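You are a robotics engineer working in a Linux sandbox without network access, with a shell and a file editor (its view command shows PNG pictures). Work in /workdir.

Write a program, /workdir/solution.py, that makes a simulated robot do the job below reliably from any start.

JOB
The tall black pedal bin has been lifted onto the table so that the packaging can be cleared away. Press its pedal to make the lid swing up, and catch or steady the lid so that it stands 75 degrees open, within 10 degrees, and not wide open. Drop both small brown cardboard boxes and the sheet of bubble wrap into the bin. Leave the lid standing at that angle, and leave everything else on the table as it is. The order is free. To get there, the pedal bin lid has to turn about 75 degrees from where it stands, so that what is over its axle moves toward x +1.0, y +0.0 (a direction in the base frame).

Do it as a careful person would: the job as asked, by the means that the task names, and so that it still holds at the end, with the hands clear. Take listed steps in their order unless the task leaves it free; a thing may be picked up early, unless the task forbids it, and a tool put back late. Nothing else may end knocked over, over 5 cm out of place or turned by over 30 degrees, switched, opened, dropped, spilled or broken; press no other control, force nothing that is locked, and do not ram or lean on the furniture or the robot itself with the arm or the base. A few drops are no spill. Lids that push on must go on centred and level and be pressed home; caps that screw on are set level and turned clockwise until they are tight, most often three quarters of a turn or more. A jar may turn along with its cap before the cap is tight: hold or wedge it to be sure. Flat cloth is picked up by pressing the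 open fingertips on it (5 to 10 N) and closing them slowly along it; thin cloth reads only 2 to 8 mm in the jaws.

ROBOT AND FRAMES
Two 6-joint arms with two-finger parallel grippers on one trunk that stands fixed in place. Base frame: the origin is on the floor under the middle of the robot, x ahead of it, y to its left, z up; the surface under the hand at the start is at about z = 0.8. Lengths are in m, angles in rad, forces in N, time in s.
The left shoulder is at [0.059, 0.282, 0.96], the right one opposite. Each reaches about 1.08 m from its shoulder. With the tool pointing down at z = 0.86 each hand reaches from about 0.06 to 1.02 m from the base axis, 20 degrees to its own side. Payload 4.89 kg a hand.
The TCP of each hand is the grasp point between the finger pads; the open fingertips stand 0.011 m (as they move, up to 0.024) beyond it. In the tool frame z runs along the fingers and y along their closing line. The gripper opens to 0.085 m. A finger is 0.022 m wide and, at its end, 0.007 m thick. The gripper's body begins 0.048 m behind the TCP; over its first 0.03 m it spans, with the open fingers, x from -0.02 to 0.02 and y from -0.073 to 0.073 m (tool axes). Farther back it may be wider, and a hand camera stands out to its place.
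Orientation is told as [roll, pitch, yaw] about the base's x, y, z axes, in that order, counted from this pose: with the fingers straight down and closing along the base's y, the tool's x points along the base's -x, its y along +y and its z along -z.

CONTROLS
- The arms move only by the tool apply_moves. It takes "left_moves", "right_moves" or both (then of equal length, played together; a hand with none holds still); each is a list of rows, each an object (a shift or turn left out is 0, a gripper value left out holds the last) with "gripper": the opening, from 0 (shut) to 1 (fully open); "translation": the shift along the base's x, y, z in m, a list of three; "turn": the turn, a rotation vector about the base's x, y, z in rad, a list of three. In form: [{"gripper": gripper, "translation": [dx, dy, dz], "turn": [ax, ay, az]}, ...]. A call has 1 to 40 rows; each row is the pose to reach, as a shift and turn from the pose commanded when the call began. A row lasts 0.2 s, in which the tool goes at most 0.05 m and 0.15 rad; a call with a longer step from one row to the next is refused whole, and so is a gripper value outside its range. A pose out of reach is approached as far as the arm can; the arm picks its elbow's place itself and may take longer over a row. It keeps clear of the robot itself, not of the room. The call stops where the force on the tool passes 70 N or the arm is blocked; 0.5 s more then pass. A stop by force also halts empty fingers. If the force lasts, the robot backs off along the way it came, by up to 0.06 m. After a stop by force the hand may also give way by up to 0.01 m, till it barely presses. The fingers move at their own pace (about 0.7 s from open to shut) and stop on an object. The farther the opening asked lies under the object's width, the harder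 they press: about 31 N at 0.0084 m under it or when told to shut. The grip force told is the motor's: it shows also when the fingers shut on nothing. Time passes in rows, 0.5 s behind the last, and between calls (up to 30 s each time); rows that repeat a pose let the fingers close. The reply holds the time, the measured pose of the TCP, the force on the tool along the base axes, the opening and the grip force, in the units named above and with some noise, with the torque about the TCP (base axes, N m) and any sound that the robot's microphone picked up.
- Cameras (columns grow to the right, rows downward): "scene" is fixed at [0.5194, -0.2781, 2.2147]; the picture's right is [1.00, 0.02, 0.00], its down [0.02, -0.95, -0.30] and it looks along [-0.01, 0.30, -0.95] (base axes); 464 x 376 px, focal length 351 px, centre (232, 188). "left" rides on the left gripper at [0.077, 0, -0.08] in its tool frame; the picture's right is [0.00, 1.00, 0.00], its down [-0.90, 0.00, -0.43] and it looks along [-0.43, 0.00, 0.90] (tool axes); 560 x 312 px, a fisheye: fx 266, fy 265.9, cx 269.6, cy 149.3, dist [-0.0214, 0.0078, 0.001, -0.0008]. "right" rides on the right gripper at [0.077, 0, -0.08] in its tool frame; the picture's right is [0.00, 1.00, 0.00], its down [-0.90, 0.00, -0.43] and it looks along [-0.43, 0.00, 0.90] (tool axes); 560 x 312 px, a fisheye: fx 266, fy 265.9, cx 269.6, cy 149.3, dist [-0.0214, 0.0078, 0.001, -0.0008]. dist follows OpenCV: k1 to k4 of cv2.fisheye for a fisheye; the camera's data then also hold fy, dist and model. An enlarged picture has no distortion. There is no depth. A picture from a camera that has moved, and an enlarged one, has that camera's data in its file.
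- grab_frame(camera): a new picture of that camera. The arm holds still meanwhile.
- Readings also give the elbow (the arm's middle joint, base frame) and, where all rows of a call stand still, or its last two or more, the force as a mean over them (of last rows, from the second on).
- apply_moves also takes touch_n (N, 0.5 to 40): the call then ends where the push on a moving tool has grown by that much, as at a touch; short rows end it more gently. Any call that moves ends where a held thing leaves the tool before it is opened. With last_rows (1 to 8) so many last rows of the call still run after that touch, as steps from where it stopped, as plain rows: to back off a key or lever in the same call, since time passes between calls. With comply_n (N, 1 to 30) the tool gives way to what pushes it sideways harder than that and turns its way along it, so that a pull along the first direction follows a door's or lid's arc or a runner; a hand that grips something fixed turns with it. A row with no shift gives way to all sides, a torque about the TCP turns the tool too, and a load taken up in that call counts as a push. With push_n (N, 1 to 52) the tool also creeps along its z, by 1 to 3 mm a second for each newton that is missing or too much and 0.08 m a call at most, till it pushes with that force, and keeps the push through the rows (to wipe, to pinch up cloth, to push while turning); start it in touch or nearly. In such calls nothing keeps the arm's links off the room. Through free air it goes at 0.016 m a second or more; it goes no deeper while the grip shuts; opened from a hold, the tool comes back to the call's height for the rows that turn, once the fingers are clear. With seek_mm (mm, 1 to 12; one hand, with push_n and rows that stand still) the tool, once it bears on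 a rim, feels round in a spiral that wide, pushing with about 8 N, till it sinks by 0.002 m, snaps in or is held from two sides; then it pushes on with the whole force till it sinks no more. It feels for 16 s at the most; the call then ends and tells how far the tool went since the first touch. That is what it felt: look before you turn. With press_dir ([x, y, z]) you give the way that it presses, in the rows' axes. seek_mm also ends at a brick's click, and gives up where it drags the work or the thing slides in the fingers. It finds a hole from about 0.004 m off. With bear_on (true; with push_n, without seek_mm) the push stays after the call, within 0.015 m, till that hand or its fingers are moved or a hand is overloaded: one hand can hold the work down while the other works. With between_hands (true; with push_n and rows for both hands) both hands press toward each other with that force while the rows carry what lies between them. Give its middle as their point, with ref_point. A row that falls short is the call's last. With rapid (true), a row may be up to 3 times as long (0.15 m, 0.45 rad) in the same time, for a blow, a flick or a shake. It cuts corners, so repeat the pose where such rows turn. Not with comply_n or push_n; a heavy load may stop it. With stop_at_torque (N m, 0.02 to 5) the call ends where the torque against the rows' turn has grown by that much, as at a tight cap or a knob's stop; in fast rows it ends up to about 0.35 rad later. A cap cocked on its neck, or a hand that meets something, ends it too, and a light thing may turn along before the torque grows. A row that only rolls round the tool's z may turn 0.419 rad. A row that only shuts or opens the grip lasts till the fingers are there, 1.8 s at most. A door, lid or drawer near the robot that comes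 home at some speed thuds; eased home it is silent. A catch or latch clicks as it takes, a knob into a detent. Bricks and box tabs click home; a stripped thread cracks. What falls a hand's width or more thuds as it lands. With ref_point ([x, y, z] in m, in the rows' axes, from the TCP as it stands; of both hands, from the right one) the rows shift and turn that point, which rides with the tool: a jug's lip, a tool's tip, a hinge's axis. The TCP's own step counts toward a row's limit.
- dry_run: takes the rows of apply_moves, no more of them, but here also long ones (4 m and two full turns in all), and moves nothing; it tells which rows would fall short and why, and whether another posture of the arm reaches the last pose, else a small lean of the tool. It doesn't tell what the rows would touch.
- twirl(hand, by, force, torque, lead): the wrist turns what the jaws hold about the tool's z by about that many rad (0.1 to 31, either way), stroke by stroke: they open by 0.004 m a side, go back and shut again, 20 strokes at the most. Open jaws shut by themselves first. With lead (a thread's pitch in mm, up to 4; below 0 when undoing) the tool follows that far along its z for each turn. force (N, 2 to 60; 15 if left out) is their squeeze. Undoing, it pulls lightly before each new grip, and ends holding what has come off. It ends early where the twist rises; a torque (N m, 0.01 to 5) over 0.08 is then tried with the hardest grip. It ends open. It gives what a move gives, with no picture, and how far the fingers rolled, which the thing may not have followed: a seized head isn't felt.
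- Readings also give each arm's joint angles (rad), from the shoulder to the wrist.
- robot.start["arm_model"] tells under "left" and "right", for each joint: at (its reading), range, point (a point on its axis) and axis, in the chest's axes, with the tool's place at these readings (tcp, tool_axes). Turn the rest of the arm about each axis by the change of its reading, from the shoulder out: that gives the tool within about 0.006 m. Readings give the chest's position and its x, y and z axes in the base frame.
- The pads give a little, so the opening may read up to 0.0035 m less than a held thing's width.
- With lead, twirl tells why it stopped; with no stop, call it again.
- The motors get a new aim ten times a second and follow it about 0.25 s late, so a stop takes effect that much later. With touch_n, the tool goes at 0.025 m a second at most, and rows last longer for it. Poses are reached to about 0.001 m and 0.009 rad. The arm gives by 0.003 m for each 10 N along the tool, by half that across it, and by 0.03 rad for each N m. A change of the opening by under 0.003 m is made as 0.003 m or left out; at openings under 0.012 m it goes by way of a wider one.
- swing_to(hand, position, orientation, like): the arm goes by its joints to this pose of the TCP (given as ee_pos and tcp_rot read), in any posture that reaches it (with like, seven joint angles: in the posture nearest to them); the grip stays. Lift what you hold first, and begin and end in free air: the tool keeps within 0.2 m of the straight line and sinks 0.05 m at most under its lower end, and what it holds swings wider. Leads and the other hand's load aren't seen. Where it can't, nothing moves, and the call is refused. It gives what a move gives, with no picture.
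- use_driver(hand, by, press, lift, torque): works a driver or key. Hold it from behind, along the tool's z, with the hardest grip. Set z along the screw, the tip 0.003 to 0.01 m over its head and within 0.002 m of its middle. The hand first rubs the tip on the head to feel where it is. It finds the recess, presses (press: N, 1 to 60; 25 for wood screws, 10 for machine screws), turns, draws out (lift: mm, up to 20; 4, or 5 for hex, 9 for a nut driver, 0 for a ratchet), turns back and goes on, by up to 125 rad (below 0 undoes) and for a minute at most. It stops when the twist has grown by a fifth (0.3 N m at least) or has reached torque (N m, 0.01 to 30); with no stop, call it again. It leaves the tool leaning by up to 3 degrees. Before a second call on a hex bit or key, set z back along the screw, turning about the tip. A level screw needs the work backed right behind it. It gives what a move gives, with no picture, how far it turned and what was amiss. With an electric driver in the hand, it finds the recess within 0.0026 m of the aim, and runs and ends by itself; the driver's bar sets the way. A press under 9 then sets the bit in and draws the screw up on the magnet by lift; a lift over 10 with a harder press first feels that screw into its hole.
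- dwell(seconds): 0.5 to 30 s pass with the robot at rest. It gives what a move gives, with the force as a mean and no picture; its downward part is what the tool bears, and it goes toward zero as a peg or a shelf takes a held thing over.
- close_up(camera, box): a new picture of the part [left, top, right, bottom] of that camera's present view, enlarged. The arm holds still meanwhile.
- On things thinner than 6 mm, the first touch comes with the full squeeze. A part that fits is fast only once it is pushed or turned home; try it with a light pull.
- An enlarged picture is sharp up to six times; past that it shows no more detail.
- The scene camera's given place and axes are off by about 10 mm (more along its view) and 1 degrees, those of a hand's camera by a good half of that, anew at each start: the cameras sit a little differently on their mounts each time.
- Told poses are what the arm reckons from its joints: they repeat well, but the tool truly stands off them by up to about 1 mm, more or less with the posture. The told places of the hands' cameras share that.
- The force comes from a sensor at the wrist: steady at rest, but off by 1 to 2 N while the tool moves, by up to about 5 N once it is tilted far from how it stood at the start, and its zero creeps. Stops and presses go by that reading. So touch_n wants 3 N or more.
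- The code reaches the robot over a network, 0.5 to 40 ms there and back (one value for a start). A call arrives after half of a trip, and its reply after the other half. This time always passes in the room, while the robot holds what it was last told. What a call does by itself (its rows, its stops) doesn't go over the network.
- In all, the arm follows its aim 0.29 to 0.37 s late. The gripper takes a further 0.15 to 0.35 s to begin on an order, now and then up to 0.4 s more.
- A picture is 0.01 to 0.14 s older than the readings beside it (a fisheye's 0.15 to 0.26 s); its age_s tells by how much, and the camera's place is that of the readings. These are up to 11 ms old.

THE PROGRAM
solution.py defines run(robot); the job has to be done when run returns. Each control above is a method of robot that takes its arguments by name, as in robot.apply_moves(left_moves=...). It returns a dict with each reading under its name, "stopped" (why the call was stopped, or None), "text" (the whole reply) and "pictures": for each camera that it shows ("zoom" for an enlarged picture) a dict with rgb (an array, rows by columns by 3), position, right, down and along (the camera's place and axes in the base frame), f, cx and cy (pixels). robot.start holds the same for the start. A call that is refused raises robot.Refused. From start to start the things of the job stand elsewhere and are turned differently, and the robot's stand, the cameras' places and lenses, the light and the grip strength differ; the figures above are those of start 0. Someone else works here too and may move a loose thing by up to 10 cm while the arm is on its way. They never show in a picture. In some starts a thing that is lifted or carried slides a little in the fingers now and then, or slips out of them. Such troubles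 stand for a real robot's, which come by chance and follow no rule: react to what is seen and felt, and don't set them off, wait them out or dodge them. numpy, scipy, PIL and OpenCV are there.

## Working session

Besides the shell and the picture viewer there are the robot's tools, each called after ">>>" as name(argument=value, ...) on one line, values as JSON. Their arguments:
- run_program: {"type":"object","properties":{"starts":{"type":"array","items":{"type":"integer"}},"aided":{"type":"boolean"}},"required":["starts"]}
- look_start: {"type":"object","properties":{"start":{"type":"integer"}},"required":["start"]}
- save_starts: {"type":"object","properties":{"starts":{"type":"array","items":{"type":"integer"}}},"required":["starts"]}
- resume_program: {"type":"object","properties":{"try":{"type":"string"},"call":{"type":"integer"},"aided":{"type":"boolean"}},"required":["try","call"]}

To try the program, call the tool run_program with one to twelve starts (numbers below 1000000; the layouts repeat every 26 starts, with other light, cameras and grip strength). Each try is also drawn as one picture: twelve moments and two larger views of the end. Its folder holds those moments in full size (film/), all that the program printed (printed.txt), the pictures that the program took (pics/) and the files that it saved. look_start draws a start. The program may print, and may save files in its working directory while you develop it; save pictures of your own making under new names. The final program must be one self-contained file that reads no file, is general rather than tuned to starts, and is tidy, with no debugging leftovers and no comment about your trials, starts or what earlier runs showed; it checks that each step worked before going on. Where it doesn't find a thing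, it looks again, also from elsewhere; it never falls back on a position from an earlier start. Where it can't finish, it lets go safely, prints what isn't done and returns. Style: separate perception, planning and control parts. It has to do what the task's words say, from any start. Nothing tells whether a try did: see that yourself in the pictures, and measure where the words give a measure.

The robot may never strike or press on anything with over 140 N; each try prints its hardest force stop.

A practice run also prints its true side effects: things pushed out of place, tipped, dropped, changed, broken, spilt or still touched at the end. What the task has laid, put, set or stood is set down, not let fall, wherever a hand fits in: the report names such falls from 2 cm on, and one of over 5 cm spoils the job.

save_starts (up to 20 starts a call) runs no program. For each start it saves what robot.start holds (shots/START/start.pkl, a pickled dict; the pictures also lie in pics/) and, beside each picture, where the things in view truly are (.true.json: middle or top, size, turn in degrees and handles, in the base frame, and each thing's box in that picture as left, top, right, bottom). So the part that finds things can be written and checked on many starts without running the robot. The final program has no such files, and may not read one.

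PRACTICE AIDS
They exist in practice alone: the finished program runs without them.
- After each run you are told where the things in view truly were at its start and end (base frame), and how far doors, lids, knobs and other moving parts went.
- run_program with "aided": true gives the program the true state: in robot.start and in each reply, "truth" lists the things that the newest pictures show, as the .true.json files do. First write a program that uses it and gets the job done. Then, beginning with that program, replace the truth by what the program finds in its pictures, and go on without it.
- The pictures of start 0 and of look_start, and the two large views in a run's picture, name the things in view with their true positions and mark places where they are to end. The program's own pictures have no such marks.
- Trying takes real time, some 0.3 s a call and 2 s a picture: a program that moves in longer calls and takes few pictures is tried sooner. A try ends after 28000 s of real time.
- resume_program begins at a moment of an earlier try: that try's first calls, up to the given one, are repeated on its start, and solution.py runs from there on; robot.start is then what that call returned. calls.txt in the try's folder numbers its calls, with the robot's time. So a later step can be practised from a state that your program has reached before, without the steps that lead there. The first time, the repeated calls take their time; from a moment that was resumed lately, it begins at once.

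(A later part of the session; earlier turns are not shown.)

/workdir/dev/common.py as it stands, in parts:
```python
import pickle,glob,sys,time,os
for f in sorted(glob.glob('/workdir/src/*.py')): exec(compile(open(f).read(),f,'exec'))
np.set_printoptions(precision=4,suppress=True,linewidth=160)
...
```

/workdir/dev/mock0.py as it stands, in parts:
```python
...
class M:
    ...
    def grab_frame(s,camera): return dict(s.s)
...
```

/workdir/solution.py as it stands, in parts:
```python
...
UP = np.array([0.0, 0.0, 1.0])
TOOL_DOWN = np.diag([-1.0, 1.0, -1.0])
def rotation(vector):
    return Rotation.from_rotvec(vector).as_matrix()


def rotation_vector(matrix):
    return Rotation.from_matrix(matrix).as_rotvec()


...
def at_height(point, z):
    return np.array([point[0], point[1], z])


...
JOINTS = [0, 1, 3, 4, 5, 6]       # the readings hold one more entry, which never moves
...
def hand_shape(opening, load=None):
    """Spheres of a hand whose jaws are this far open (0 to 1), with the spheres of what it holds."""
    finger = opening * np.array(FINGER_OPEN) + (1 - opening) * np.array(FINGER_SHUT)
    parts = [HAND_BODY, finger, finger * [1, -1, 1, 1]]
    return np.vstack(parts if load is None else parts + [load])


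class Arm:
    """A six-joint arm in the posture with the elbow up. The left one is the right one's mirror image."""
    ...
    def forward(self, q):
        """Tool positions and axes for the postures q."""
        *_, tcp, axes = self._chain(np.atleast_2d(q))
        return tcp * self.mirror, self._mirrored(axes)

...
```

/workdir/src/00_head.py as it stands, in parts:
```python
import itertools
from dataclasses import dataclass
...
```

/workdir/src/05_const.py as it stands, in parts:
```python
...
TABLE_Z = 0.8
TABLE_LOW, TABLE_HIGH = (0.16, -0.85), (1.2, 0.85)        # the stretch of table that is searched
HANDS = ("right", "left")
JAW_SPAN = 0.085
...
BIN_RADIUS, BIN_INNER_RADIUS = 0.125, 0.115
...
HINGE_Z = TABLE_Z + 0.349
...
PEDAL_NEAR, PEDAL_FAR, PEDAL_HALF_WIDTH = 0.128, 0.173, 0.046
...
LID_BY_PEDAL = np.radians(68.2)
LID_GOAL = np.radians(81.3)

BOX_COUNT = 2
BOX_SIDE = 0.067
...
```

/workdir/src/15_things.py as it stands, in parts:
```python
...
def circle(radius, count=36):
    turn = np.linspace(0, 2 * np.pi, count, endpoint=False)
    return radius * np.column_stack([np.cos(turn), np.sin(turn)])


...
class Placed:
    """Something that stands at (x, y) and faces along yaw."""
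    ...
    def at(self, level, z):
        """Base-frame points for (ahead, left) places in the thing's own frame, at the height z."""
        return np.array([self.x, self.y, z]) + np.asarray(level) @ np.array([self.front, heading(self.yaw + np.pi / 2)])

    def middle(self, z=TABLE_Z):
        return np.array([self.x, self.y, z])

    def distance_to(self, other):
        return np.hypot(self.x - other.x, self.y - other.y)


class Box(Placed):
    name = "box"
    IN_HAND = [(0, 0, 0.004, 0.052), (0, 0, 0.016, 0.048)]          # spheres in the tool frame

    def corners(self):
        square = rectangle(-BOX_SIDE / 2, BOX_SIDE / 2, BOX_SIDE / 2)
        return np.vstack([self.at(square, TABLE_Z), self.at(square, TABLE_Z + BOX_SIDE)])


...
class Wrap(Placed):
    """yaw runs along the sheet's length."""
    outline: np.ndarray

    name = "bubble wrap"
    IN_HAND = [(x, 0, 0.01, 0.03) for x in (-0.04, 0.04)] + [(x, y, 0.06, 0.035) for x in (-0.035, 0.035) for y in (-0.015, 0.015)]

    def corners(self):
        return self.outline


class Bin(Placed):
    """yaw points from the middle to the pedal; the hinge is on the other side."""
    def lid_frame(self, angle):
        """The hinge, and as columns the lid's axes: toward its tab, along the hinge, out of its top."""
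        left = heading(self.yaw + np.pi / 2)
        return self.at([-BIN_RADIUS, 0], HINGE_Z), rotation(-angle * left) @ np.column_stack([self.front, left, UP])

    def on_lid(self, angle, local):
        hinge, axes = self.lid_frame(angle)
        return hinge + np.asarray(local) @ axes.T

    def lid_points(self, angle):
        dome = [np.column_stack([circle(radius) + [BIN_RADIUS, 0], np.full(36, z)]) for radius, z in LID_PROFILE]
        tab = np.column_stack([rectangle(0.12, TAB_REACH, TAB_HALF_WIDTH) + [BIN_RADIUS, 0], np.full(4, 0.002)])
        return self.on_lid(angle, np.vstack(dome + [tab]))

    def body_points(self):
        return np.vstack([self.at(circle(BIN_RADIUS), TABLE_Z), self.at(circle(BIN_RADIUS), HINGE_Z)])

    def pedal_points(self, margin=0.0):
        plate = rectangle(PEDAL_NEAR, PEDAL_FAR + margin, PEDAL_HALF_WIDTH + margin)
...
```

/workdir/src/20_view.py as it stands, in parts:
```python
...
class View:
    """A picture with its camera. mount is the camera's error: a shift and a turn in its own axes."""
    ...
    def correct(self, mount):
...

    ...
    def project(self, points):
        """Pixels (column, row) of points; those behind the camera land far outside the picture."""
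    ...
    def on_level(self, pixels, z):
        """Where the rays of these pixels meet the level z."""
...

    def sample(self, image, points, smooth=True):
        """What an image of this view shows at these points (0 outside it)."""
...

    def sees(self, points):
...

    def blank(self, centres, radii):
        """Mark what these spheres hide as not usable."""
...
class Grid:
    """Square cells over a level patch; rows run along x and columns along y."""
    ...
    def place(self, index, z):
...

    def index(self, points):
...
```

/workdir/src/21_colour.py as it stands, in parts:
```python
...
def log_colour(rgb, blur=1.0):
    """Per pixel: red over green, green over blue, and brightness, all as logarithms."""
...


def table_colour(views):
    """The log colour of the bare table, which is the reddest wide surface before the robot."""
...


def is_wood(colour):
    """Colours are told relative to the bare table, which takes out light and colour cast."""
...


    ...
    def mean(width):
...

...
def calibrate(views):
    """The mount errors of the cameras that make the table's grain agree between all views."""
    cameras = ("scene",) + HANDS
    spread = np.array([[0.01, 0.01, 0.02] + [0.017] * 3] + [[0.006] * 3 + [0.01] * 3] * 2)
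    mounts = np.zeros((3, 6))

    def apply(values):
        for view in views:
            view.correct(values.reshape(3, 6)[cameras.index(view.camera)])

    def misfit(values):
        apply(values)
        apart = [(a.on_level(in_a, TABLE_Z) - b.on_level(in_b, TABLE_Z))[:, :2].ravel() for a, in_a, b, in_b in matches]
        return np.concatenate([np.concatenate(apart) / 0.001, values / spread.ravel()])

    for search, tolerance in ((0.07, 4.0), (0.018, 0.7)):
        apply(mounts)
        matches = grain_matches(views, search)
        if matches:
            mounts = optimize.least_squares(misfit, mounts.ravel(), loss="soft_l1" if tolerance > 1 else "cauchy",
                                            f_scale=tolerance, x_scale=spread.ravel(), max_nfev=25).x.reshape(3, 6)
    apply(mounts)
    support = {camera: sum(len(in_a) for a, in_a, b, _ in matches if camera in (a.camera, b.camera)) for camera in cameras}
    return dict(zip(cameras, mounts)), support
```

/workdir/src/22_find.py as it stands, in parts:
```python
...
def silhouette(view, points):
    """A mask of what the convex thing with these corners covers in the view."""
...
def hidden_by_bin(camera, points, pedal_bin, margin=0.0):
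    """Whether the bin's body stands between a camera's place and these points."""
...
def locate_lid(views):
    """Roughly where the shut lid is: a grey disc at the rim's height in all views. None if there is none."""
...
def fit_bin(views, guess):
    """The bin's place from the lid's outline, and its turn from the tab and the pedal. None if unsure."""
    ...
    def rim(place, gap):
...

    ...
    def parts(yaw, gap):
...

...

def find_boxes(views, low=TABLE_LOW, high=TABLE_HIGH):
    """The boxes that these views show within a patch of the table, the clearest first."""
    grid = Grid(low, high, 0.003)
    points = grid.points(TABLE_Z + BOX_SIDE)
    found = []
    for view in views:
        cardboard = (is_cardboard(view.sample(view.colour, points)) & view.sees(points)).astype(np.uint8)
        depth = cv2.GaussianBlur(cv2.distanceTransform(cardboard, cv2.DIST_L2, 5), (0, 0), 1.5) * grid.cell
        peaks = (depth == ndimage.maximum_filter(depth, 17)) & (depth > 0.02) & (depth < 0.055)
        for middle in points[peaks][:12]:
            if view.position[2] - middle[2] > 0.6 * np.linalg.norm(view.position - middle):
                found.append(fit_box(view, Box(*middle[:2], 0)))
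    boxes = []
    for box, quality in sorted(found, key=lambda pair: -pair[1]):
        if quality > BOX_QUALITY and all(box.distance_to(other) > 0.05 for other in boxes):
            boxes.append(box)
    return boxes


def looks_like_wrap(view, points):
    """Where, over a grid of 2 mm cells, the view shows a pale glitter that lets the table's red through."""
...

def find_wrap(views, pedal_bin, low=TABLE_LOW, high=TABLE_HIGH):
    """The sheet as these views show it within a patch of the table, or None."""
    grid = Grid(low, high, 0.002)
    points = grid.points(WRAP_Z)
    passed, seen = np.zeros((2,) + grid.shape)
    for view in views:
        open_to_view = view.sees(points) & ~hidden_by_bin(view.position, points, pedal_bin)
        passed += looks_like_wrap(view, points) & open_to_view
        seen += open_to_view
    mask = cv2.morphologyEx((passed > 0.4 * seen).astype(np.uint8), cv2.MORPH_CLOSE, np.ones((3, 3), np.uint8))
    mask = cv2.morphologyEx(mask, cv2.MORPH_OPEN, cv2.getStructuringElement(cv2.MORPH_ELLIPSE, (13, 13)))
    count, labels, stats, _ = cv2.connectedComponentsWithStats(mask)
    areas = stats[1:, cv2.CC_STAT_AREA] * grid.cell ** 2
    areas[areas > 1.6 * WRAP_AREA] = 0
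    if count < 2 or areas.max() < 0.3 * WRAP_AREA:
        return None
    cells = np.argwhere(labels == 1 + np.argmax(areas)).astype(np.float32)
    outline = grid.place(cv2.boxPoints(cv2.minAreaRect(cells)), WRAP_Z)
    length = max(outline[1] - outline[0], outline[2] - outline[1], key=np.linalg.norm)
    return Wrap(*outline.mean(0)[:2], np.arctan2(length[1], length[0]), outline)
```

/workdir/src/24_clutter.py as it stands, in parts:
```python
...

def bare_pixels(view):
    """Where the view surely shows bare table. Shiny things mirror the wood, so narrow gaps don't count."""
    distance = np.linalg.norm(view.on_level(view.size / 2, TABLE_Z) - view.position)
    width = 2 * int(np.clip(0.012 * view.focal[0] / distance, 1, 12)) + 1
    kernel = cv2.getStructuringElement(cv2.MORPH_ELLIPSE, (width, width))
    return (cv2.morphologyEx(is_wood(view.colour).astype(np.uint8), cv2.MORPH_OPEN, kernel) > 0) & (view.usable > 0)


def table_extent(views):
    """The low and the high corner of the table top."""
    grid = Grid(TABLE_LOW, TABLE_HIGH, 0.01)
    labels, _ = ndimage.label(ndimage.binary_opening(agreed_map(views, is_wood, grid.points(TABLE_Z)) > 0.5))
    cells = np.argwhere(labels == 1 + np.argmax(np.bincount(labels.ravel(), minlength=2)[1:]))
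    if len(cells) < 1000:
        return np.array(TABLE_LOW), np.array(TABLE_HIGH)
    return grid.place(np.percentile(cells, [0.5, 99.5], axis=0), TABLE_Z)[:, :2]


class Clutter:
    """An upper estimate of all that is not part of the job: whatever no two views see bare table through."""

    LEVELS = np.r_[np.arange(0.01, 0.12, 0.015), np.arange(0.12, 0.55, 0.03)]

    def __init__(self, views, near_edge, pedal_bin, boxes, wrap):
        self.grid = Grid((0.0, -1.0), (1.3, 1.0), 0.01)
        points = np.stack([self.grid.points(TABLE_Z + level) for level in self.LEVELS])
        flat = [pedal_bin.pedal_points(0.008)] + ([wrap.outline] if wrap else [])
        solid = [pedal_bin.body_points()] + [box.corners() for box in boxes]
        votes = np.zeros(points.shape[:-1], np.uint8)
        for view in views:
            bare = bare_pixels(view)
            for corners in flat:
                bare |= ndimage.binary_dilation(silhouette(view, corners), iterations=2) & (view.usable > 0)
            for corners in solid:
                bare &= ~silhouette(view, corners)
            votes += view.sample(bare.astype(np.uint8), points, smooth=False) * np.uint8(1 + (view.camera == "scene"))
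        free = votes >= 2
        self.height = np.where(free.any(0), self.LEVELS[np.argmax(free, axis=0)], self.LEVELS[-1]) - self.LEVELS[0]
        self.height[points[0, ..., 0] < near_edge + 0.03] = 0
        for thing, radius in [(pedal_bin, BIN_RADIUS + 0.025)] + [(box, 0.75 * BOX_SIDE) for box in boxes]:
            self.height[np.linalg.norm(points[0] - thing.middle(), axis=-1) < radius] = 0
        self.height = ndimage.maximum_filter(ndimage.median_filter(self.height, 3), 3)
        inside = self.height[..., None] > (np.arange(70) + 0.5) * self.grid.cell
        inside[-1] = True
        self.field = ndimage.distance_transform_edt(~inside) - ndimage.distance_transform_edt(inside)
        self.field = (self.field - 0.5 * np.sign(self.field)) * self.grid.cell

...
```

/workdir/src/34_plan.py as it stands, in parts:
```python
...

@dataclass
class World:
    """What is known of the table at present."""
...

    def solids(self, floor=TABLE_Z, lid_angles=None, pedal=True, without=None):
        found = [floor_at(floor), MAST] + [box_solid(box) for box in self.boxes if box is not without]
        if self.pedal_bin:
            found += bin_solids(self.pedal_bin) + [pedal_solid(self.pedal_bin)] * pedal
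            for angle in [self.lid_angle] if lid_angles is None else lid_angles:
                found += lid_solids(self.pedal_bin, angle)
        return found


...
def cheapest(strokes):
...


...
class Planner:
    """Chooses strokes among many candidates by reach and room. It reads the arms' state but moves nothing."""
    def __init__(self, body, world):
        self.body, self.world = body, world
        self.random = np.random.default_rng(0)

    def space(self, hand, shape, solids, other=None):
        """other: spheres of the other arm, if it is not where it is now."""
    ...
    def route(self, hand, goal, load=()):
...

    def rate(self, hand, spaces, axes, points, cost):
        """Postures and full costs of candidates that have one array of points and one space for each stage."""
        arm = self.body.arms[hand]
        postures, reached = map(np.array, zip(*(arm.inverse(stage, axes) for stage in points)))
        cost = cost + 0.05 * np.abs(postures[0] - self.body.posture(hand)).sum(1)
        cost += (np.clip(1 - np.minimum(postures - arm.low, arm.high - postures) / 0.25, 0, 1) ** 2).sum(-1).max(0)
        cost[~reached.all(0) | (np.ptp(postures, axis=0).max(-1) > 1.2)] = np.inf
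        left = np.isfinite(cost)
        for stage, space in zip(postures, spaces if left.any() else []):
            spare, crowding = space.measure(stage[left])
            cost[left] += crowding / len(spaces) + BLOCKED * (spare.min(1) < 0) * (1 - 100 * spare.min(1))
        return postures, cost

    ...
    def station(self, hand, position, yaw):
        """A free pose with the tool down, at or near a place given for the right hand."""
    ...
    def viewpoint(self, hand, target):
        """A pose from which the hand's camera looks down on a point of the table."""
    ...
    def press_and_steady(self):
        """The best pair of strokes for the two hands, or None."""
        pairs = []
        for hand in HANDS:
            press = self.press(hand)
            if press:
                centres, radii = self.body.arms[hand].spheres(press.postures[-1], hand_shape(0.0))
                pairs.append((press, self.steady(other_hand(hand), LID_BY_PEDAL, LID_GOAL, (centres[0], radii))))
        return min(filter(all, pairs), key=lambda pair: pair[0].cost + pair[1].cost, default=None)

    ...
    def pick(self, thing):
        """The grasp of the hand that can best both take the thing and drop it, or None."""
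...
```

```bash
cd /workdir && cat > src/40_body.py <<'EOF'
# ======================================================================
# Control: moving the arms and taking pictures
# ======================================================================

class Trouble(Exception):
    """A step didn't work out."""


class Body:
    """The arms' latest readings and their basic moves."""

    ROW_SHIFT, ROW_TURN, CALL_ROWS = 0.04, 0.12, 40

    def __init__(self, robot):
        self.robot, self.state = robot, dict(robot.start)
        self.arms = {hand: Arm(hand, robot.start) for hand in HANDS}

    def reading(self, hand, name):
        return np.array(self.state[f"{hand}_{name}"], float)

    def posture(self, hand):
        return self.reading(hand, "joint angles")[JOINTS]

    def pose(self, hand):
        turn = Rotation.from_euler("xyz", self.reading(hand, "tcp_rot")).as_matrix()
        return self.reading(hand, "ee_pos"), turn @ TOOL_DOWN

    def opening(self, hand):
        return np.clip(self.reading(hand, "finger_gap") / JAW_SPAN, 0, 1)

    def spheres(self, hand):
        centres, radii = self.arms[hand].spheres(self.posture(hand), hand_shape(self.opening(hand)))
        return centres[0], radii

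    def holds(self, hand, thing):
        low, high = thing.GAP
        return low < self.reading(hand, "finger_gap") < high and self.reading(hand, "finger_force") > 8

    def send(self, hand, rows, **options):
        """Play rows; returns why the call was stopped, or None."""
        try:
            self.state.update(self.robot.apply_moves(**{f"{hand}_moves": rows}, **options))
        except self.robot.Refused as refusal:
            raise Trouble(f"a move was refused: {refusal}") from refusal
        return self.state["stopped"]

    def grip(self, hand, opening, rows=4):
        self.send(hand, [{"gripper": opening}] * rows)

    def follow(self, hand, positions, axes, touch_n=None):
        """Go through these poses and come to rest. With touch_n, a touch ends the move and True is returned."""
        poses = list(zip(positions, axes)) + [(positions[-1], axes[-1])] * 2
        origin = self.pose(hand)
        for first in range(0, len(poses), self.CALL_ROWS):
            part = poses[first:first + self.CALL_ROWS]
            rows = [{"translation": (position - origin[0]).tolist(), "turn": rotation_vector(turned @ origin[1].T).tolist()}
                    for position, turned in part]
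            stopped = self.send(hand, rows, **({"touch_n": touch_n} if touch_n else {}))
            if stopped and touch_n:
                return True
            origin = part[-1]
            if stopped or np.linalg.norm(self.pose(hand)[0] - origin[0]) > 0.02:
                raise Trouble(stopped or f"the {hand} hand fell short")
        return False

    def straight(self, hand, position, axes=None, step=0.02, touch_n=None):
        here, facing = self.pose(hand)
        turn = np.zeros(3) if axes is None else rotation_vector(axes @ facing.T)
        count = 1 + int(max(np.linalg.norm(position - here) / step, np.linalg.norm(turn) / self.ROW_TURN))
        share = np.arange(1, count + 1)[:, None] / count
        return self.follow(hand, here + share * (position - here), rotation(share * turn) @ facing, touch_n)

    def along(self, hand, postures, pace=1.0):
        """Follow a finely sampled joint path in rows that start and end gently."""
        positions, axes = self.arms[hand].forward(postures)
        rows = np.max([np.linalg.norm(np.diff(positions, axis=0), axis=1) / self.ROW_SHIFT,
                       np.linalg.norm(rotation_vector(axes[1:] @ axes[:-1].transpose(0, 2, 1)), axis=1) / self.ROW_TURN,
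                       np.abs(np.diff(postures, axis=0)).max(1) / self.ROW_TURN], axis=0)
        progress = np.r_[0, np.cumsum(rows / pace + 1e-9)]
        steps = np.r_[0.3, 0.6, np.ones(int(progress[-1])), 0.6, 0.3]
        marks = np.cumsum(steps) / steps.sum() * progress[-1]
        chosen = np.column_stack([np.interp(marks, progress, joint) for joint in postures.T])
        self.follow(hand, *self.arms[hand].forward(chosen))

    def pinch(self, hand):
        """Gather up the sheet that the open fingertips touch."""
        openings = np.r_[np.ones(3), np.linspace(0.92, 0, 12), np.zeros(3)]
        self.send(hand, [{"gripper": float(opening)} for opening in openings], push_n=7)


class Eyes:
    """Turns pictures into views with the cameras' errors and colours taken out and the arms blanked."""

    def __init__(self, body):
        self.body = body
        self.mounts, self.table_colours = {}, {}
        self.first_views = {camera: self.view(camera, picture) for camera, picture in body.robot.start["pictures"].items()}
        self.learn_colours(list(self.first_views.values()))

    def view(self, camera, picture):
        view = View(camera, picture, self.mounts.get(camera))
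        view.colour = log_colour(view.rgb) - self.table_colours.get(camera, 0)
        for hand in HANDS:
            centres, radii = self.body.spheres(hand)
            view.blank(centres, radii + (0.004 if hand == camera else 0.008 if self.mounts else 0.02))
        return view

    def learn_colours(self, views):
        for camera in {view.camera for view in views}:
            self.table_colours[camera] = table_colour([view for view in views if view.camera == camera])
        for view in views:
            view.colour = log_colour(view.rgb) - self.table_colours[view.camera]

    def learn_mounts(self, views):
        self.mounts = calibrate(views)
        self.first_views["scene"].correct(self.mounts["scene"])

    def grab(self, camera):
        return self.view(camera, self.body.robot.grab_frame(camera=camera)["pictures"][camera])

    def enlarge(self, low, high):
        size = self.first_views["scene"].size
        box = np.r_[np.clip(low, 0, size - 40), np.clip(high, 40, size)].astype(int).tolist()
        return self.view("scene", self.body.robot.close_up(camera="scene", box=box)["pictures"]["zoom"])

    def overview(self):
        """The scene camera's whole picture in four enlarged, overlapping parts."""
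        size = self.first_views["scene"].size
        return [self.enlarge(size * corner, size * np.add(corner, 0.55)) for corner in itertools.product([0, 0.45], repeat=2)]

    def close_up(self, points):
        pixels = self.first_views["scene"].project(points)
        return self.enlarge(pixels.min(0) - 15, pixels.max(0) + 15)
EOF
cat > src/50_job.py <<'EOF'
# ======================================================================
# The job
# ======================================================================

# Places of the right hand with their yaw; the left hand's are their mirror images.
LOOKOUTS = [((0.58, -0.24, 1.26), 1.3), ((0.42, -0.22, 1.25), -0.7), ((0.30, -0.20, 1.10), 0.3)]
PARK = ((0.30, -0.42, 1.2), 0.5)
MOST_STEPS = 24


class Job:
    """Looks, does the step that is due, and looks again, until nothing is left to do."""

    def __init__(self, robot):
        self.body, self.world = Body(robot), World()
        self.eyes, self.planner = Eyes(self.body), Planner(self.body, self.world)
        self.table = np.array([TABLE_LOW, TABLE_HIGH])
        self.hand_views = []
        self.due = {Box: BOX_COUNT, Wrap: 1}
        self.load = None                        # the thing in a hand, and the stroke that took it
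        self.searches = 0

    # ---- getting about

    def travel(self, stroke, load=()):
        """To the stroke's first point."""
        if stroke is None:
            raise Trouble("no free pose was found")
        postures = self.planner.route(stroke.hand, stroke.postures[0], load)
        if postures is None:
            self.planner.setbacks[stroke.hand] += 1
            raise Trouble(f"no free way was found for the {stroke.hand} hand")
        self.body.along(stroke.hand, postures, 0.7 if load else 1.0)

    @contextlib.contextmanager
    def working(self, stroke, load=()):
        """Go to a stroke, and back to its first point whatever happens there."""
        self.travel(stroke, load)
        try:
            yield
        finally:
            self.body.straight(stroke.hand, stroke.points[0], stroke.axes)

    def park(self):
        """Bring both hands, empty and open, out of the way; the one that is farther out goes first."""
        for hand in sorted(HANDS, key=lambda hand: -self.body.pose(hand)[0][0]):
            position, axes = self.body.pose(hand)
            if position[2] < CRUISE_Z + 0.04:
                self.body.straight(hand, position - 0.1 * axes[:, 2])
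            stroke = self.planner.station(hand, *PARK)
            if stroke is None or np.linalg.norm(position - stroke.points[0]) > 0.01:
                self.travel(stroke)
            if self.body.opening(hand) < 0.95:
                self.body.grip(hand, 1.0)

    # ---- looking

    def views_from(self, hand, strokes):
        """The hand's pictures from those of the strokes that it can get to, and from its parking place."""
        views = []
        for stroke in itertools.chain(strokes, [self.planner.station(hand, *PARK)]):
            with contextlib.suppress(Trouble):
                self.travel(stroke)
                views.append(self.eyes.grab(hand))
        return views

    def lookout_views(self):
        return [view for hand in HANDS for view in self.views_from(hand, (self.planner.station(hand, *at) for at in LOOKOUTS))]

    def views_of(self, targets):
        """Pictures of places on the table, each by the hand that has the better view."""
        strokes = [cheapest([self.planner.viewpoint(hand, target) for hand in HANDS]) for target in targets]
        chosen = {hand: [stroke for stroke in strokes if stroke and stroke.hand == hand] for hand in HANDS}
        return [view for hand in HANDS if chosen[hand] for view in self.views_from(hand, chosen[hand])]

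    def survey(self):
        """Look round, take out the cameras' errors, and find the bin and the things."""
        first = list(self.eyes.first_views.values())
        lid = locate_lid(first)
        self.world.pedal_bin = None if lid is None else Bin(*lid[:2], np.pi)
        views = [view for view in first if view.camera != "scene"] + self.lookout_views() + self.eyes.overview()
        self.eyes.learn_colours(views)
        self.eyes.learn_mounts(views)
        self.table = table_extent(views)
        self.find_bin(views)
        self.find_things(views)

    def find_bin(self, views):
        lid = locate_lid(views)
        if lid is None:
            raise Trouble("the bin was not seen")
        reach = Placed(*lid[:2], 0).at(circle(PEDAL_FAR), TABLE_Z)
        close_up = self.eyes.close_up(np.vstack([reach, reach + (HINGE_Z - TABLE_Z) * UP]))
        pedal_bin = fit_bin(views + [close_up], lid)
        if pedal_bin is None:
            raise Trouble("the bin's pedal was not seen")
        self.world.pedal_bin = pedal_bin

    def find_things(self, views):
        """Bring the world up to date. What these views can't show is kept where it was last seen."""
        world = self.world
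        for view in views:
            world.hide_bin(view)

        def out_of_sight(thing):
            return not any(view.sees(thing.corners()).all() for view in views)

        found = find_boxes(views, *self.table)
        unseen = [box for box in world.boxes if out_of_sight(box) and all(box.distance_to(other) > 0.05 for other in found)]
        world.boxes = (found + unseen)[:self.due[Box]]
        if self.due[Wrap] and not (world.wrap and out_of_sight(world.wrap)):
            world.wrap = find_wrap(views, *self.table)
        for view in views:
            mark_bare(view, world.pedal_bin, world.boxes, world.wrap)
        self.hand_views += [view for view in views if view.camera != "scene"]
        overview = [view for view in views if view.camera == "scene"]
        world.clutter = Clutter(overview, self.hand_views, self.table[0, 0], [world.pedal_bin, *world.boxes])

    def search(self):
        """Look for missing things with the hands' cameras, closer and into more corners each time."""
        self.searches += 1
        if self.searches == 1:
            views = self.lookout_views()
        else:
            round_bin = self.world.pedal_bin.at(circle(BIN_RADIUS + 0.09, 5), TABLE_Z)
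            spread = [at_height(np.add(self.table[0], [x, 0]) * [1, 0] + [0, y], TABLE_Z)
                      for x in (0.15, 0.65) for y in (-0.45, 0.0, 0.35)]
            views = self.views_of([*round_bin, *spread])
        self.find_things(views + self.eyes.overview())

    def look_at_lid(self):
        """Measure the lid's angle; None if too little of it is seen."""
        pedal_bin = self.world.pedal_bin
        swing = np.vstack([pedal_bin.lid_points(angle) for angle in (0, 0.8, LID_WIDEST)])
        angle = fit_lid([self.eyes.close_up(swing)], pedal_bin)
        if angle is not None:
            self.world.lid_angle = angle
        return angle

    def look_at(self, hand, thing):
        """The thing as the hand's camera shows it now, or None."""
        view = self.eyes.grab(hand)
        self.world.hide_bin(view)
        low, high = thing.middle()[:2] - 0.22, thing.middle()[:2] + 0.22
        if isinstance(thing, Wrap):
            return find_wrap([view], low, high)
        others = [box for box in self.world.boxes if box is not thing]
        near = [box for box in find_boxes([view], low, high)
                if box.distance_to(thing) < min([0.14] + [box.distance_to(other) + 0.03 for other in others])]
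        return min(near, key=thing.distance_to, default=None)

    # ---- the lid

    def open_lid(self):
        """Hold the pedal down with one hand while the other steadies the lid where it will stay."""
        press, steady = self.planner.press_and_steady()
        for hand in HANDS:
            self.body.grip(hand, 0.0)
        with self.working(press):
            self.body.straight(press.hand, press.points[1], press.axes, touch_n=6)
            for extra in (0.005, 0.009):
                self.body.straight(press.hand, press.points[2] - extra * UP, press.axes, step=0.003, touch_n=30)
                angle = self.look_at_lid()
                if angle is None or angle > LID_BY_PEDAL - 0.1:
                    break
            else:
                raise Trouble("the pedal didn't lift the lid")
            self.world.lid_angle = angle or LID_BY_PEDAL
            with self.working(steady):
                self.push_lid(steady)
                self.body.straight(press.hand, press.points[1], press.axes, step=0.005)

    def adjust_lid(self):
        """Bring a standing lid back to its angle."""
        stroke = cheapest([self.planner.steady(hand, self.world.lid_angle, LID_GOAL) for hand in HANDS])
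        if stroke is None:
            raise Trouble("the lid is out of reach")
        self.body.grip(stroke.hand, 0.0)
        with self.working(stroke):
            self.push_lid(stroke)

    def push_lid(self, stroke):
        """Push by what the camera shows to be missing, so that the lid never goes past its goal."""
        push = np.sign(LID_GOAL - self.world.lid_angle)
        missing, pushed = 0.0, -0.1
        for _ in range(6):
            pushed += min(missing * 0.9, 0.07)
            point = self.world.pedal_bin.swung(stroke.points[-1], push * pushed)
            if self.body.straight(stroke.hand, point, stroke.axes, step=0.003, touch_n=10):
                raise Trouble("the lid doesn't give")
            if self.look_at_lid() is None:
                self.world.lid_angle = LID_GOAL + push * pushed
            missing = push * (LID_GOAL - self.world.lid_angle)
            if missing < 0.01:
                return
            if pushed > 0.12:
                break
        raise Trouble("the lid doesn't follow the fingers")

    # ---- the packaging

    def take(self, thing):
        """Go to a thing, look at it from above and again from close by, and pick it up."""
        stroke = self.planner.pick(thing)
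        self.travel(stroke)
        hand = stroke.hand
        for _ in range(3):
            seen = self.look_at(hand, thing)
            self.world.replace(thing, seen)
            if seen is None:
                raise Trouble(f"the {thing.name} is not where it was")
            thing, stroke = seen, self.planner.grasp(hand, seen)
            with self.working(stroke):
                self.body.straight(hand, stroke.points[1], stroke.axes, touch_n=8)
                seen = self.look_at(hand, thing)
                if seen and seen.distance_to(thing) < thing.LEEWAY:
                    self.close_on(thing, stroke)
                    return
        raise Trouble(f"the {thing.name} doesn't stay in place")

    def close_on(self, thing, stroke):
        hand = stroke.hand
        if self.body.straight(hand, stroke.points[2], stroke.axes, step=0.005, touch_n=6):
            raise Trouble(f"the fingers met something on their way to the {thing.name}")
        if isinstance(thing, Box):
            self.body.grip(hand, 0.6)
        elif self.body.straight(hand, stroke.points[2] - 0.025 * UP, stroke.axes, step=0.003, touch_n=5):
            self.body.pinch(hand)
        if not self.body.holds(hand, thing):
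            self.body.grip(hand, 1.0)
            raise Trouble(f"the fingers missed the {thing.name}")
        self.load = thing, stroke
        self.world.replace(thing, None)
        self.body.straight(hand, stroke.points[1], stroke.axes, step=0.01)

    def check_hold(self):
        thing, grasp = self.load
        if not self.body.holds(grasp.hand, thing):
            self.load, self.searches = None, 0
            raise Trouble(f"the {thing.name} slipped out of the fingers")

    def drop(self):
        """Carry what is held to the bin and let it go inside the rim."""
        self.check_hold()
        thing, grasp = self.load
        stroke = self.planner.drop(grasp.hand, thing)
        with self.working(stroke, thing.IN_HAND):
            self.look_at_lid()
            if self.world.lid_angle < LID_STANDS:
                raise Trouble("the lid has come down")
            touched = self.body.straight(stroke.hand, stroke.points[-1], stroke.axes, step=0.005, touch_n=8)
            self.check_hold()
            if touched:
                raise Trouble(f"the {thing.name} met something on its way into the bin")
            self.body.grip(stroke.hand, 1.0, rows=8)
            self.load = None
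            self.due[type(thing)] -= 1

    def put_back(self):
        """Set what is held down where it was taken."""
        self.check_hold()
        thing, grasp = self.load
        with self.working(grasp, thing.IN_HAND):
            self.body.straight(grasp.hand, grasp.points[-1], grasp.axes, step=0.005, touch_n=4)
            self.body.grip(grasp.hand, 1.0)
            self.load = None

    # ---- the whole

    def step(self):
        """Do what is due next. False if nothing is."""
        world = self.world
        if self.load:
            (self.drop if world.lid_angle > LID_STANDS else self.put_back)()
            return True
        if world.clutter is None:
            self.survey()
        else:
            self.park()
            self.look_at_lid()
            self.find_things(self.eyes.overview())
        things = [*world.boxes, *filter(None, [world.wrap])]
        if world.lid_angle < LID_STANDS:
            self.open_lid()
        elif abs(world.lid_angle - LID_GOAL) > LID_LEEWAY:
            self.adjust_lid()
        elif things:
            self.take(things[0])
        elif any(self.due.values()) and self.searches < 2:
            self.search()
        else:
            return False
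        return True

    def finish(self):
        """Leave the hands empty and clear, and tell what isn't done."""
        for tidy in ([self.put_back] if self.load else []) + [self.park]:
            try:
                tidy()
            except Trouble as trouble:
                print(f"Not done: clearing the hands, as {trouble}.")
        for kind, count in self.due.items():
            if count:
                print(f"Not done: {count} {kind.name} not seen into the bin.")
        angle = np.degrees(self.world.lid_angle)
        print(f"The lid stands at {angle:.1f} degrees." if 65 < angle < 85 else f"Not done: the lid is at {angle:.0f} degrees.")


def run(robot):
    job = Job(robot)
    for _ in range(MOST_STEPS):
        try:
            if not job.step():
                break
        except Trouble as trouble:
            print(f"Looking again, as {trouble}.")
    job.finish()
EOF
python3 - <<'EOF'
import re
def sub(f,a,b,n=1):
    s=open('/workdir/src/'+f).read(); assert a in s,(f,a); open('/workdir/src/'+f,'w').write(s.replace(a,b))
sub('00_head.py','import itertools','import contextlib\nimport itertools')
sub('05_const.py','LID_GOAL = np.radians(81.3)\n','LID_STANDS = np.radians(74)\nLID_GOAL, LID_LEEWAY = np.radians(81.5), np.radians(2)\nLID_WIDEST = np.radians(94)\n')
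sub('15_things.py','''    name = "box"
''','''    name = "box"
    GAP, LEEWAY = (0.058, 0.079), 0.008                             # jaws that hold it; how far off a grasp may be
''')
sub('15_things.py','''    name = "bubble wrap"
''','''    name = "bubble wrap"
    GAP, LEEWAY = (0.003, 0.04), 0.03
''')
sub('15_things.py','''    def lid_points(self''','''    def swung(self, point, angle):
        """A point carried round the hinge as the lid opens by this much."""
        hinge, axes = self.lid_frame(0.0)
        return self.on_lid(angle, (point - hinge) @ axes)

    def lid_points(self''')
sub('15_things.py','@dataclass\nclass Placed','@dataclass(eq=False)\nclass Placed')
sub('15_things.py','@dataclass\nclass Wrap','@dataclass(eq=False)\nclass Wrap')
sub('21_colour.py','''    support = {camera: sum(len(in_a) for a, in_a, b, _ in matches if camera in (a.camera, b.camera)) for camera in cameras}
    return dict(zip(cameras, mounts)), support''','''    return dict(zip(cameras, mounts))''')
sub('22_find.py','def find_wrap(views, pedal_bin, low=TABLE_LOW, high=TABLE_HIGH):','def find_wrap(views, low, high):')
sub('22_find.py','''    passed, seen = np.zeros((2,) + grid.shape)
    for view in views:
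        open_to_view = view.sees(points) & ~hidden_by_bin(view.position, points, pedal_bin)
        passed += looks_like_wrap(view, points) & open_to_view
        seen += open_to_view
''','''    passed, seen = sum(looks_like_wrap(view, points) for view in views), sum(view.sees(points) for view in views)
''')
sub('22_find.py','''    length = max(outline[1] - outline[0], outline[2] - outline[1], key=np.linalg.norm)
    return Wrap(*outline.mean(0)[:2], np.arctan2(length[1], length[0]), outline)''','''    width, length = sorted([outline[1] - outline[0], outline[2] - outline[1]], key=np.linalg.norm)
    if np.linalg.norm(width) < 0.05:
        return None
    return Wrap(*outline.mean(0)[:2], np.arctan2(length[1], length[0]), outline)''')
sub('22_find.py','def find_boxes(views, low=TABLE_LOW, high=TABLE_HIGH):','def find_boxes(views, low, high):')
sub('34_plan.py','''    def solids(self, floor''','''    def replace(self, thing, seen):
        """Put what was seen of a thing in its stead; None takes it off the table."""
        if isinstance(thing, Wrap):
            self.wrap = seen
        else:
            self.boxes = [box for box in [seen, *self.boxes] if box and box is not thing]

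    def hide_bin(self, view):
        """Keep the search for other things off the bin and its lid."""
        for points in (self.pedal_bin.body_points(), self.pedal_bin.lid_points(self.lid_angle)):
            view.usable[silhouette(view, points)] = 0

    def solids(self, floor''')
sub('34_plan.py','''        self.random = np.random.default_rng(0)
''','''        self.random = np.random.default_rng(0)
        self.setbacks = dict.fromkeys(HANDS, 0)         # a hand that found no way is chosen less readily
''')
sub('34_plan.py','cost = cost + 0.05 * np.abs(postures[0] - self.body.posture(hand)).sum(1)','cost = cost + 0.05 * np.abs(postures[0] - self.body.posture(hand)).sum(1) + 1.5 * self.setbacks[hand]')
sub('34_plan.py','''        """The best pair of strokes for the two hands, or None."""''','''        """The best pair of strokes for the two hands; two times None if there is none."""''')
sub('34_plan.py','key=lambda pair: pair[0].cost + pair[1].cost, default=None)','key=lambda pair: pair[0].cost + pair[1].cost, default=(None, None))')
s=open('/workdir/src/24_clutter.py').read()
a=s.index('def bare_pixels'); b=s.index('def table_extent'); c=s.index('class Clutter'); d=s.index('        self.height = ndimage.maximum_filter')
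s=s[:a]+'''def mark_bare(view, pedal_bin, boxes, wrap):
    """Note where the view shows bare table, or the job's flat things, and where it shows clutter.

    Shiny things mirror the wood, so narrow patches of its colour don't count as bare."""
    distance = np.linalg.norm(view.on_level(view.size / 2, TABLE_Z) - view.position)
    width = 2 * int(np.clip(0.012 * view.focal[0] / distance, 1, 12)) + 1
    kernel = cv2.getStructuringElement(cv2.MORPH_ELLIPSE, (width, width))
    bare = cv2.morphologyEx(is_wood(view.colour).astype(np.uint8), cv2.MORPH_OPEN, kernel) > 0
    telling = view.usable > 0
    for corners in [pedal_bin.pedal_points(0.008)] + ([wrap.corners()] if wrap else []):
        bare |= ndimage.binary_dilation(silhouette(view, corners), iterations=2)
    for box in boxes:
        telling &= ~ndimage.binary_dilation(silhouette(view, box.corners()), iterations=2)
    view.bare, view.cluttered = (bare & telling).astype(np.uint8), (~bare & telling).astype(np.uint8)


'''+s[b:c]+'''class Clutter:
    """An upper estimate of all that is not part of the job: whatever no two views see bare table through."""

    LEVELS = np.r_[np.arange(0.01, 0.12, 0.015), np.arange(0.12, 0.55, 0.03)]

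    def __init__(self, overview, hand_views, near_edge, known):
        self.grid = Grid((0.0, -1.0), (1.3, 1.0), 0.01)
        points = np.stack([self.grid.points(TABLE_Z + level) for level in self.LEVELS])
        free = sum(view.sample(view.bare, points, smooth=False) for view in 2 * overview + hand_views) >= 2
        self.height = np.where(free.any(0), self.LEVELS[np.argmax(free, axis=0)], self.LEVELS[-1]) - self.LEVELS[0]
        for view in overview:                   # the newest pictures count even against older ones
            standing = view.sample(view.cluttered, points[[1, 4]], smooth=False).all(0)
            self.height[standing] = np.maximum(self.height[standing], 0.06)
        self.height[points[0, ..., 0] < near_edge + 0.03] = 0
        for thing in known:
            radius = BIN_RADIUS + 0.025 if isinstance(thing, Bin) else 0.75 * BOX_SIDE
            self.height[np.linalg.norm(points[0] - thing.middle(), axis=-1) < radius] = 0
'''+s[d:]
open('/workdir/src/24_clutter.py','w').write(s)
EOF
cat > dev/rec.py <<'EOF'
# ---- development only: record and compare with the truth
import pickle, time as _time
REC=[]; TR={}; CHEAT=set(globals().get('CHEAT',()))
def _tr(r):
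    for t in r.get('truth',[]) or []: TR[t['name']]=t
    return r
def _lid(): return TR.get('pedal bin lid',{}).get('now',np.nan)
class _R:
    def __init__(s,r): s.r=r; s.start=_tr(r.start); s.Refused=r.Refused; s.t=0
    def apply_moves(s,**k):
        r=_tr(s.r.apply_moves(**k)); s.t=r['time']
        odd=[l[:110] for l in r['text'].split('\n') if 'reach' in l or 'heard' in l]
        if odd or r['stopped']: LOG('   !',(r['stopped'] or '')[:110],odd)
        return r
    def __getattr__(s,n): return lambda **k:_tr(getattr(s.r,n)(**k))
_L=[]; _job=[None]
def LOG(*a):
    _L.append('%5.0f '%_job[0].body.robot.t+' '.join(map(str,a))); open('log.txt','w').write('\n'.join(_L)+'\n')
_TAG=['start']
_view=Eyes.view
def _v(self,camera,picture):
    REC.append(dict(tag='/'.join(_TAG[1:]) or 'start',cam=camera,pic=dict(picture),state={k:v for k,v in self.body.state.items() if k not in('pictures','truth','text')},truth=dict(TR)))
    w=_job[0].world if _job[0] else None
    if w and w.pedal_bin: REC[-1]['bin']=(w.pedal_bin.x,w.pedal_bin.y,w.pedal_bin.yaw)
    return _view(self,camera,picture)
Eyes.view=_v
def _d(k):
    z=k.axes[:,2]; return '%s tilt%.0f az%.0f at%s c%.1f'%(k.hand,np.degrees(np.arccos(min(1,-z[2]))),np.degrees(np.arctan2(z[1],z[0])),k.points[-1].round(3).tolist(),k.cost)
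def _s(a):
    if isinstance(a,Stroke): return _d(a)
    if isinstance(a,Placed): return '%s(%.3f %.3f %.0f)'%(type(a).__name__,a.x,a.y,np.degrees(a.yaw))
    if isinstance(a,float): return '%.1f'%np.degrees(a)
    if isinstance(a,(list,tuple)): return ''
    return str(a)
def _wrap(name,after=None):
    f=getattr(Job,name)
    def g(self,*a,**k):
        _TAG.append(name)
        if not after: LOG(name,*map(_s,a))
        try: r=f(self,*a,**k)
        except Trouble as e:
            if len(_TAG)==2: LOG('TROUBLE',e)
            raise
        finally: _TAG.pop()
        if after: LOG(name,after(self,r))
        return r
    setattr(Job,name,g)
for _n in ('survey','search','open_lid','adjust_lid','push_lid','take','close_on','drop','put_back','working'):
    if hasattr(Job,_n): _wrap(_n)
def _true(n): return np.round(TR[n]['centre'],3).tolist() if n in TR else None
_wrap('look_at_lid',lambda j,r:'%s true %s'%(_s(r),_lid()))
_wrap('look_at',lambda j,r:_s(r))
_wrap('find_bin',lambda j,r:'%s true %s %s'%(_s(j.world.pedal_bin),_true('pedal bin'),TR.get('pedal bin',{}).get('yaw')))
_wrap('find_things',lambda j,r:' '.join(map(_s,[*j.world.boxes,j.world.wrap]))+' true %s'%[_true(n) for n in('tamper box','basket box','bubble wrap')])
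if 'lid' in CHEAT:
    def fit_lid(views,pedal_bin,*a): return float(np.radians(_lid()))
_init=Job.__init__
def _i(self,robot): _init(self,robot); _job[0]=self
Job.__init__=_i
_run=run
def run(robot):
    t0=_time.process_time()
    try: _run(_R(robot))
    finally:
        j=_job[0]; LOG('end cpu %.0f'%(_time.process_time()-t0),'lid',_lid())
        pickle.dump(REC,open('data.pkl','wb')); pickle.dump(dict(mounts=j.eyes.mounts,colours=j.eyes.table_colours,table=j.table,height=j.world.clutter and j.world.clutter.height),open('state.pkl','wb'))
EOF
cat > build.sh <<'EOF'
#!/bin/bash
# usage: build.sh [dev [cheats]]
python3 - "$@" <<'PY'
import glob,sys
s='\n\n\n'.join(open(f).read().strip('\n') for f in sorted(glob.glob('/workdir/src/*.py')))+'\n'
if len(sys.argv)>1: s+='\nCHEAT=%r\n'%sys.argv[2:]+open('/workdir/dev/rec.py').read()
open('/workdir/solution.py','w').write(s)
PY
python3 -c "exec(open('/workdir/solution.py').read())"
EOF
chmod +x build.sh; ./build.sh dev lid
```

```text
(no output)
```

>>> run_program(starts=[0], aided=true)

```text
start 0: the program ran to its end; ended at 260 s after 107 calls; force stops 0; side effects: none; picture: runs/013_start0/film.png
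truly, at the start (base frame, m): pedal middle [0.58, 0.22, 0.839], turned to -0.0 degrees (shut 0.0, open 6.0); pedal bin lid middle [0.729, 0.22, 1.163], turned to -0.0 degrees (shut 0.0, open 94.0); tamper box middle [0.737, -0.317, 0.834], turned 180.0 degrees; pedal bin middle [0.73, 0.22, 0.972], turned -90.0 degrees; bubble wrap middle [0.694, -0.019, 0.803], its own corners [[0.645, 0.078, 0.809], [0.647, -0.117, 0.809], [0.753, -0.12, 0.803], [0.745, 0.079, 0.803]], 100% lying open; basket box middle [0.308, -0.055, 0.832], turned 59.0 degrees; brew lever middle [0.647, 0.62, 1.048], turned to -0.0 degrees (shut 0.0, open 62.0); tamper cap middle [0.61, -0.43, 0.858], turned -90.0 degrees; espresso cup middle [0.575, 0.41, 0.828], turned 180.0 degrees; tamper box lid middle [0.737, -0.321, 0.868], turned to -0.0 degrees (shut 0.0, open 150.0); coffee tamper middle [0.61, -0.43, 0.831], turned -90.0 degrees
truly, at the end (base frame, m): pedal middle [0.58, 0.22, 0.839], turned to -0.0 degrees (shut 0.0, open 6.0); pedal bin lid middle [0.85, 0.22, 1.276], turned to 81.3 degrees (shut 0.0, open 94.0); tamper box middle [0.703, 0.186, 0.858], turned 135.0 degrees; pedal bin middle [0.73, 0.22, 0.972], turned -90.0 degrees; bubble wrap middle [0.735, 0.199, 0.878], its own corners [[0.641, 0.177, 0.909], [0.786, 0.128, 0.828], [0.831, 0.224, 0.826], [0.67, 0.273, 0.912]], 85% lying open; basket box middle [0.752, 0.286, 0.858], turned -174.0 degrees; milk pitcher middle [0.43, 0.618, 0.847], turned -90.0 degrees; brew lever middle [0.647, 0.62, 1.048], turned to -0.0 degrees (shut 0.0, open 62.0)
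truly, parts that move: pedal turns from 0 (shut) to 6 (open) degrees: -0 at the start, -0 to 6.5 on the way, -0 at the end; pedal bin lid turns from 0 (shut) to 94 (open) degrees: -0 at the start, -0 to 81.3 on the way, 81.3 at the end; brew lever turns from 0 (shut) to 62 (open) degrees: -0 at the start, -0 to -0 on the way, -0 at the end; tamper box lid turns from 0 (shut) to 150 (open) degrees: -0 at the start, -0 to -0 on the way, 0 at the end; basket box lid turns from 0 (shut) to 150 (open) degrees: -0 at the start, -0 to 0.2 on the way, 0.2 at the end; steam wand turns from 0 (shut) to 55 (open) degrees: -0 at the start, -0 to -0 on the way, -0 at the end; steam knob turns from 0 (shut) to 120 (open) degrees: 0 at the start, 0 to 0 on the way, 0 at the end
The lid stands at 81.3 degrees.
```

```bash
cd /workdir; cut -c1-200 runs/013_start0/log.txt; ls -la runs/013_start0/data.pkl; df -h . | tail -1
```

```text
    0 survey
   33 find_bin Bin(0.733 0.224 181) true [0.73, 0.22, 0.972] -90.0
   33 find_things Box(0.739 -0.317 -1) Box(0.308 -0.054 59) Wrap(0.692 -0.021 84) true [[0.737, -0.317, 0.834], [0.308, -0.055, 0.832], [0.694, -0.019, 0.803]]
   33 open_lid
   50 working left tilt31 az-8 at[0.573, 0.219, 0.842] c2.1
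   63    !  ['heard: click']
   63 look_at_lid 68.2 true 68.2
   63 working right tilt88 az22 at[0.798, 0.21, 1.361] c0.7
   71 push_lid right tilt88 az22 at[0.798, 0.21, 1.361] c0.7
   76 look_at_lid 76.6 true 76.6
   79 look_at_lid 80.7 true 80.7
   80 look_at_lid 81.2 true 81.2
  103 look_at_lid 81.3 true 81.3
  103 find_things Box(0.739 -0.317 -1) Box(0.309 -0.054 58) Wrap(0.700 -0.018 -90) true [[0.737, -0.317, 0.834], [0.308, -0.055, 0.832], [0.694, -0.019, 0.803]]
  103 take Box(0.739 -0.317 -1)
  112 look_at Box(0.737 -0.316 -0)
  112 working right tilt10 az180 at[0.737, -0.316, 0.836] c0.7
  119 look_at Box(0.739 -0.316 -0)
  119 close_on Box(0.737 -0.316 -0) right tilt10 az180 at[0.737, -0.316, 0.836] c0.7
  129 drop
  129 working right tilt41 az38 at[0.722, 0.221, 1.177] c0.7 
  137 look_at_lid 81.3 true 81.3
  144    !  ['heard: thud']
  152 look_at_lid 81.3 true 81.3
  152 find_things Box(0.308 -0.054 59) Wrap(0.699 -0.019 90) true [[0.708, 0.183, 0.858], [0.308, -0.055, 0.832], [0.694, -0.019, 0.803]]
  152 take Box(0.308 -0.054 59)
  160 look_at Box(0.310 -0.056 59)
  160 working left tilt0 az-121 at[0.31, -0.056, 0.836] c0.0
  168 look_at Box(0.310 -0.056 59)
  168 close_on Box(0.310 -0.056 59) left tilt0 az-121 at[0.31, -0.056, 0.836] c0.0
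  178 drop
  178 working left tilt0 az0 at[0.725, 0.224, 1.16] c0.2 
  187 look_at_lid 81.3 true 81.3
  194    !  ['heard: thud']
  201 look_at_lid 81.3 true 81.3
  201 find_things Wrap(0.700 -0.018 -90) true [[0.703, 0.186, 0.858], [0.752, 0.286, 0.858], [0.694, -0.019, 0.803]]
  201 take Wrap(0.700 -0.018 -90)
  209 look_at Wrap(0.691 -0.018 86)
  209 working right tilt2 az-3 at[0.683, -0.019, 0.828] c0.2
  218 look_at Wrap(0.690 -0.019 85)
  218 close_on Wrap(0.691 -0.018 86) right tilt2 az-3 at[0.683, -0.019, 0.828] c0.2
  224    ! stopped in row 7 (right hand): the force on the tool changed by as much as was asked; the commanded pose now l []
  233 drop
  233 working right tilt39 az43 at[0.703, 0.204, 1.14] c1.4 
  241 look_at_lid 81.3 true 81.3
  260 look_at_lid 81.3 true 81.3
  260 find_things None true [[0.703, 0.186, 0.858], [0.752, 0.286, 0.858], [0.735, 0.199, 0.878]]
  260 end cpu 32 lid 81.3
-rw-r--r-- 1 agent agent 25809061 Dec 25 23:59 runs/013_start0/data.pkl
/dev/vda        252G  1.8G   80G   3% /
```

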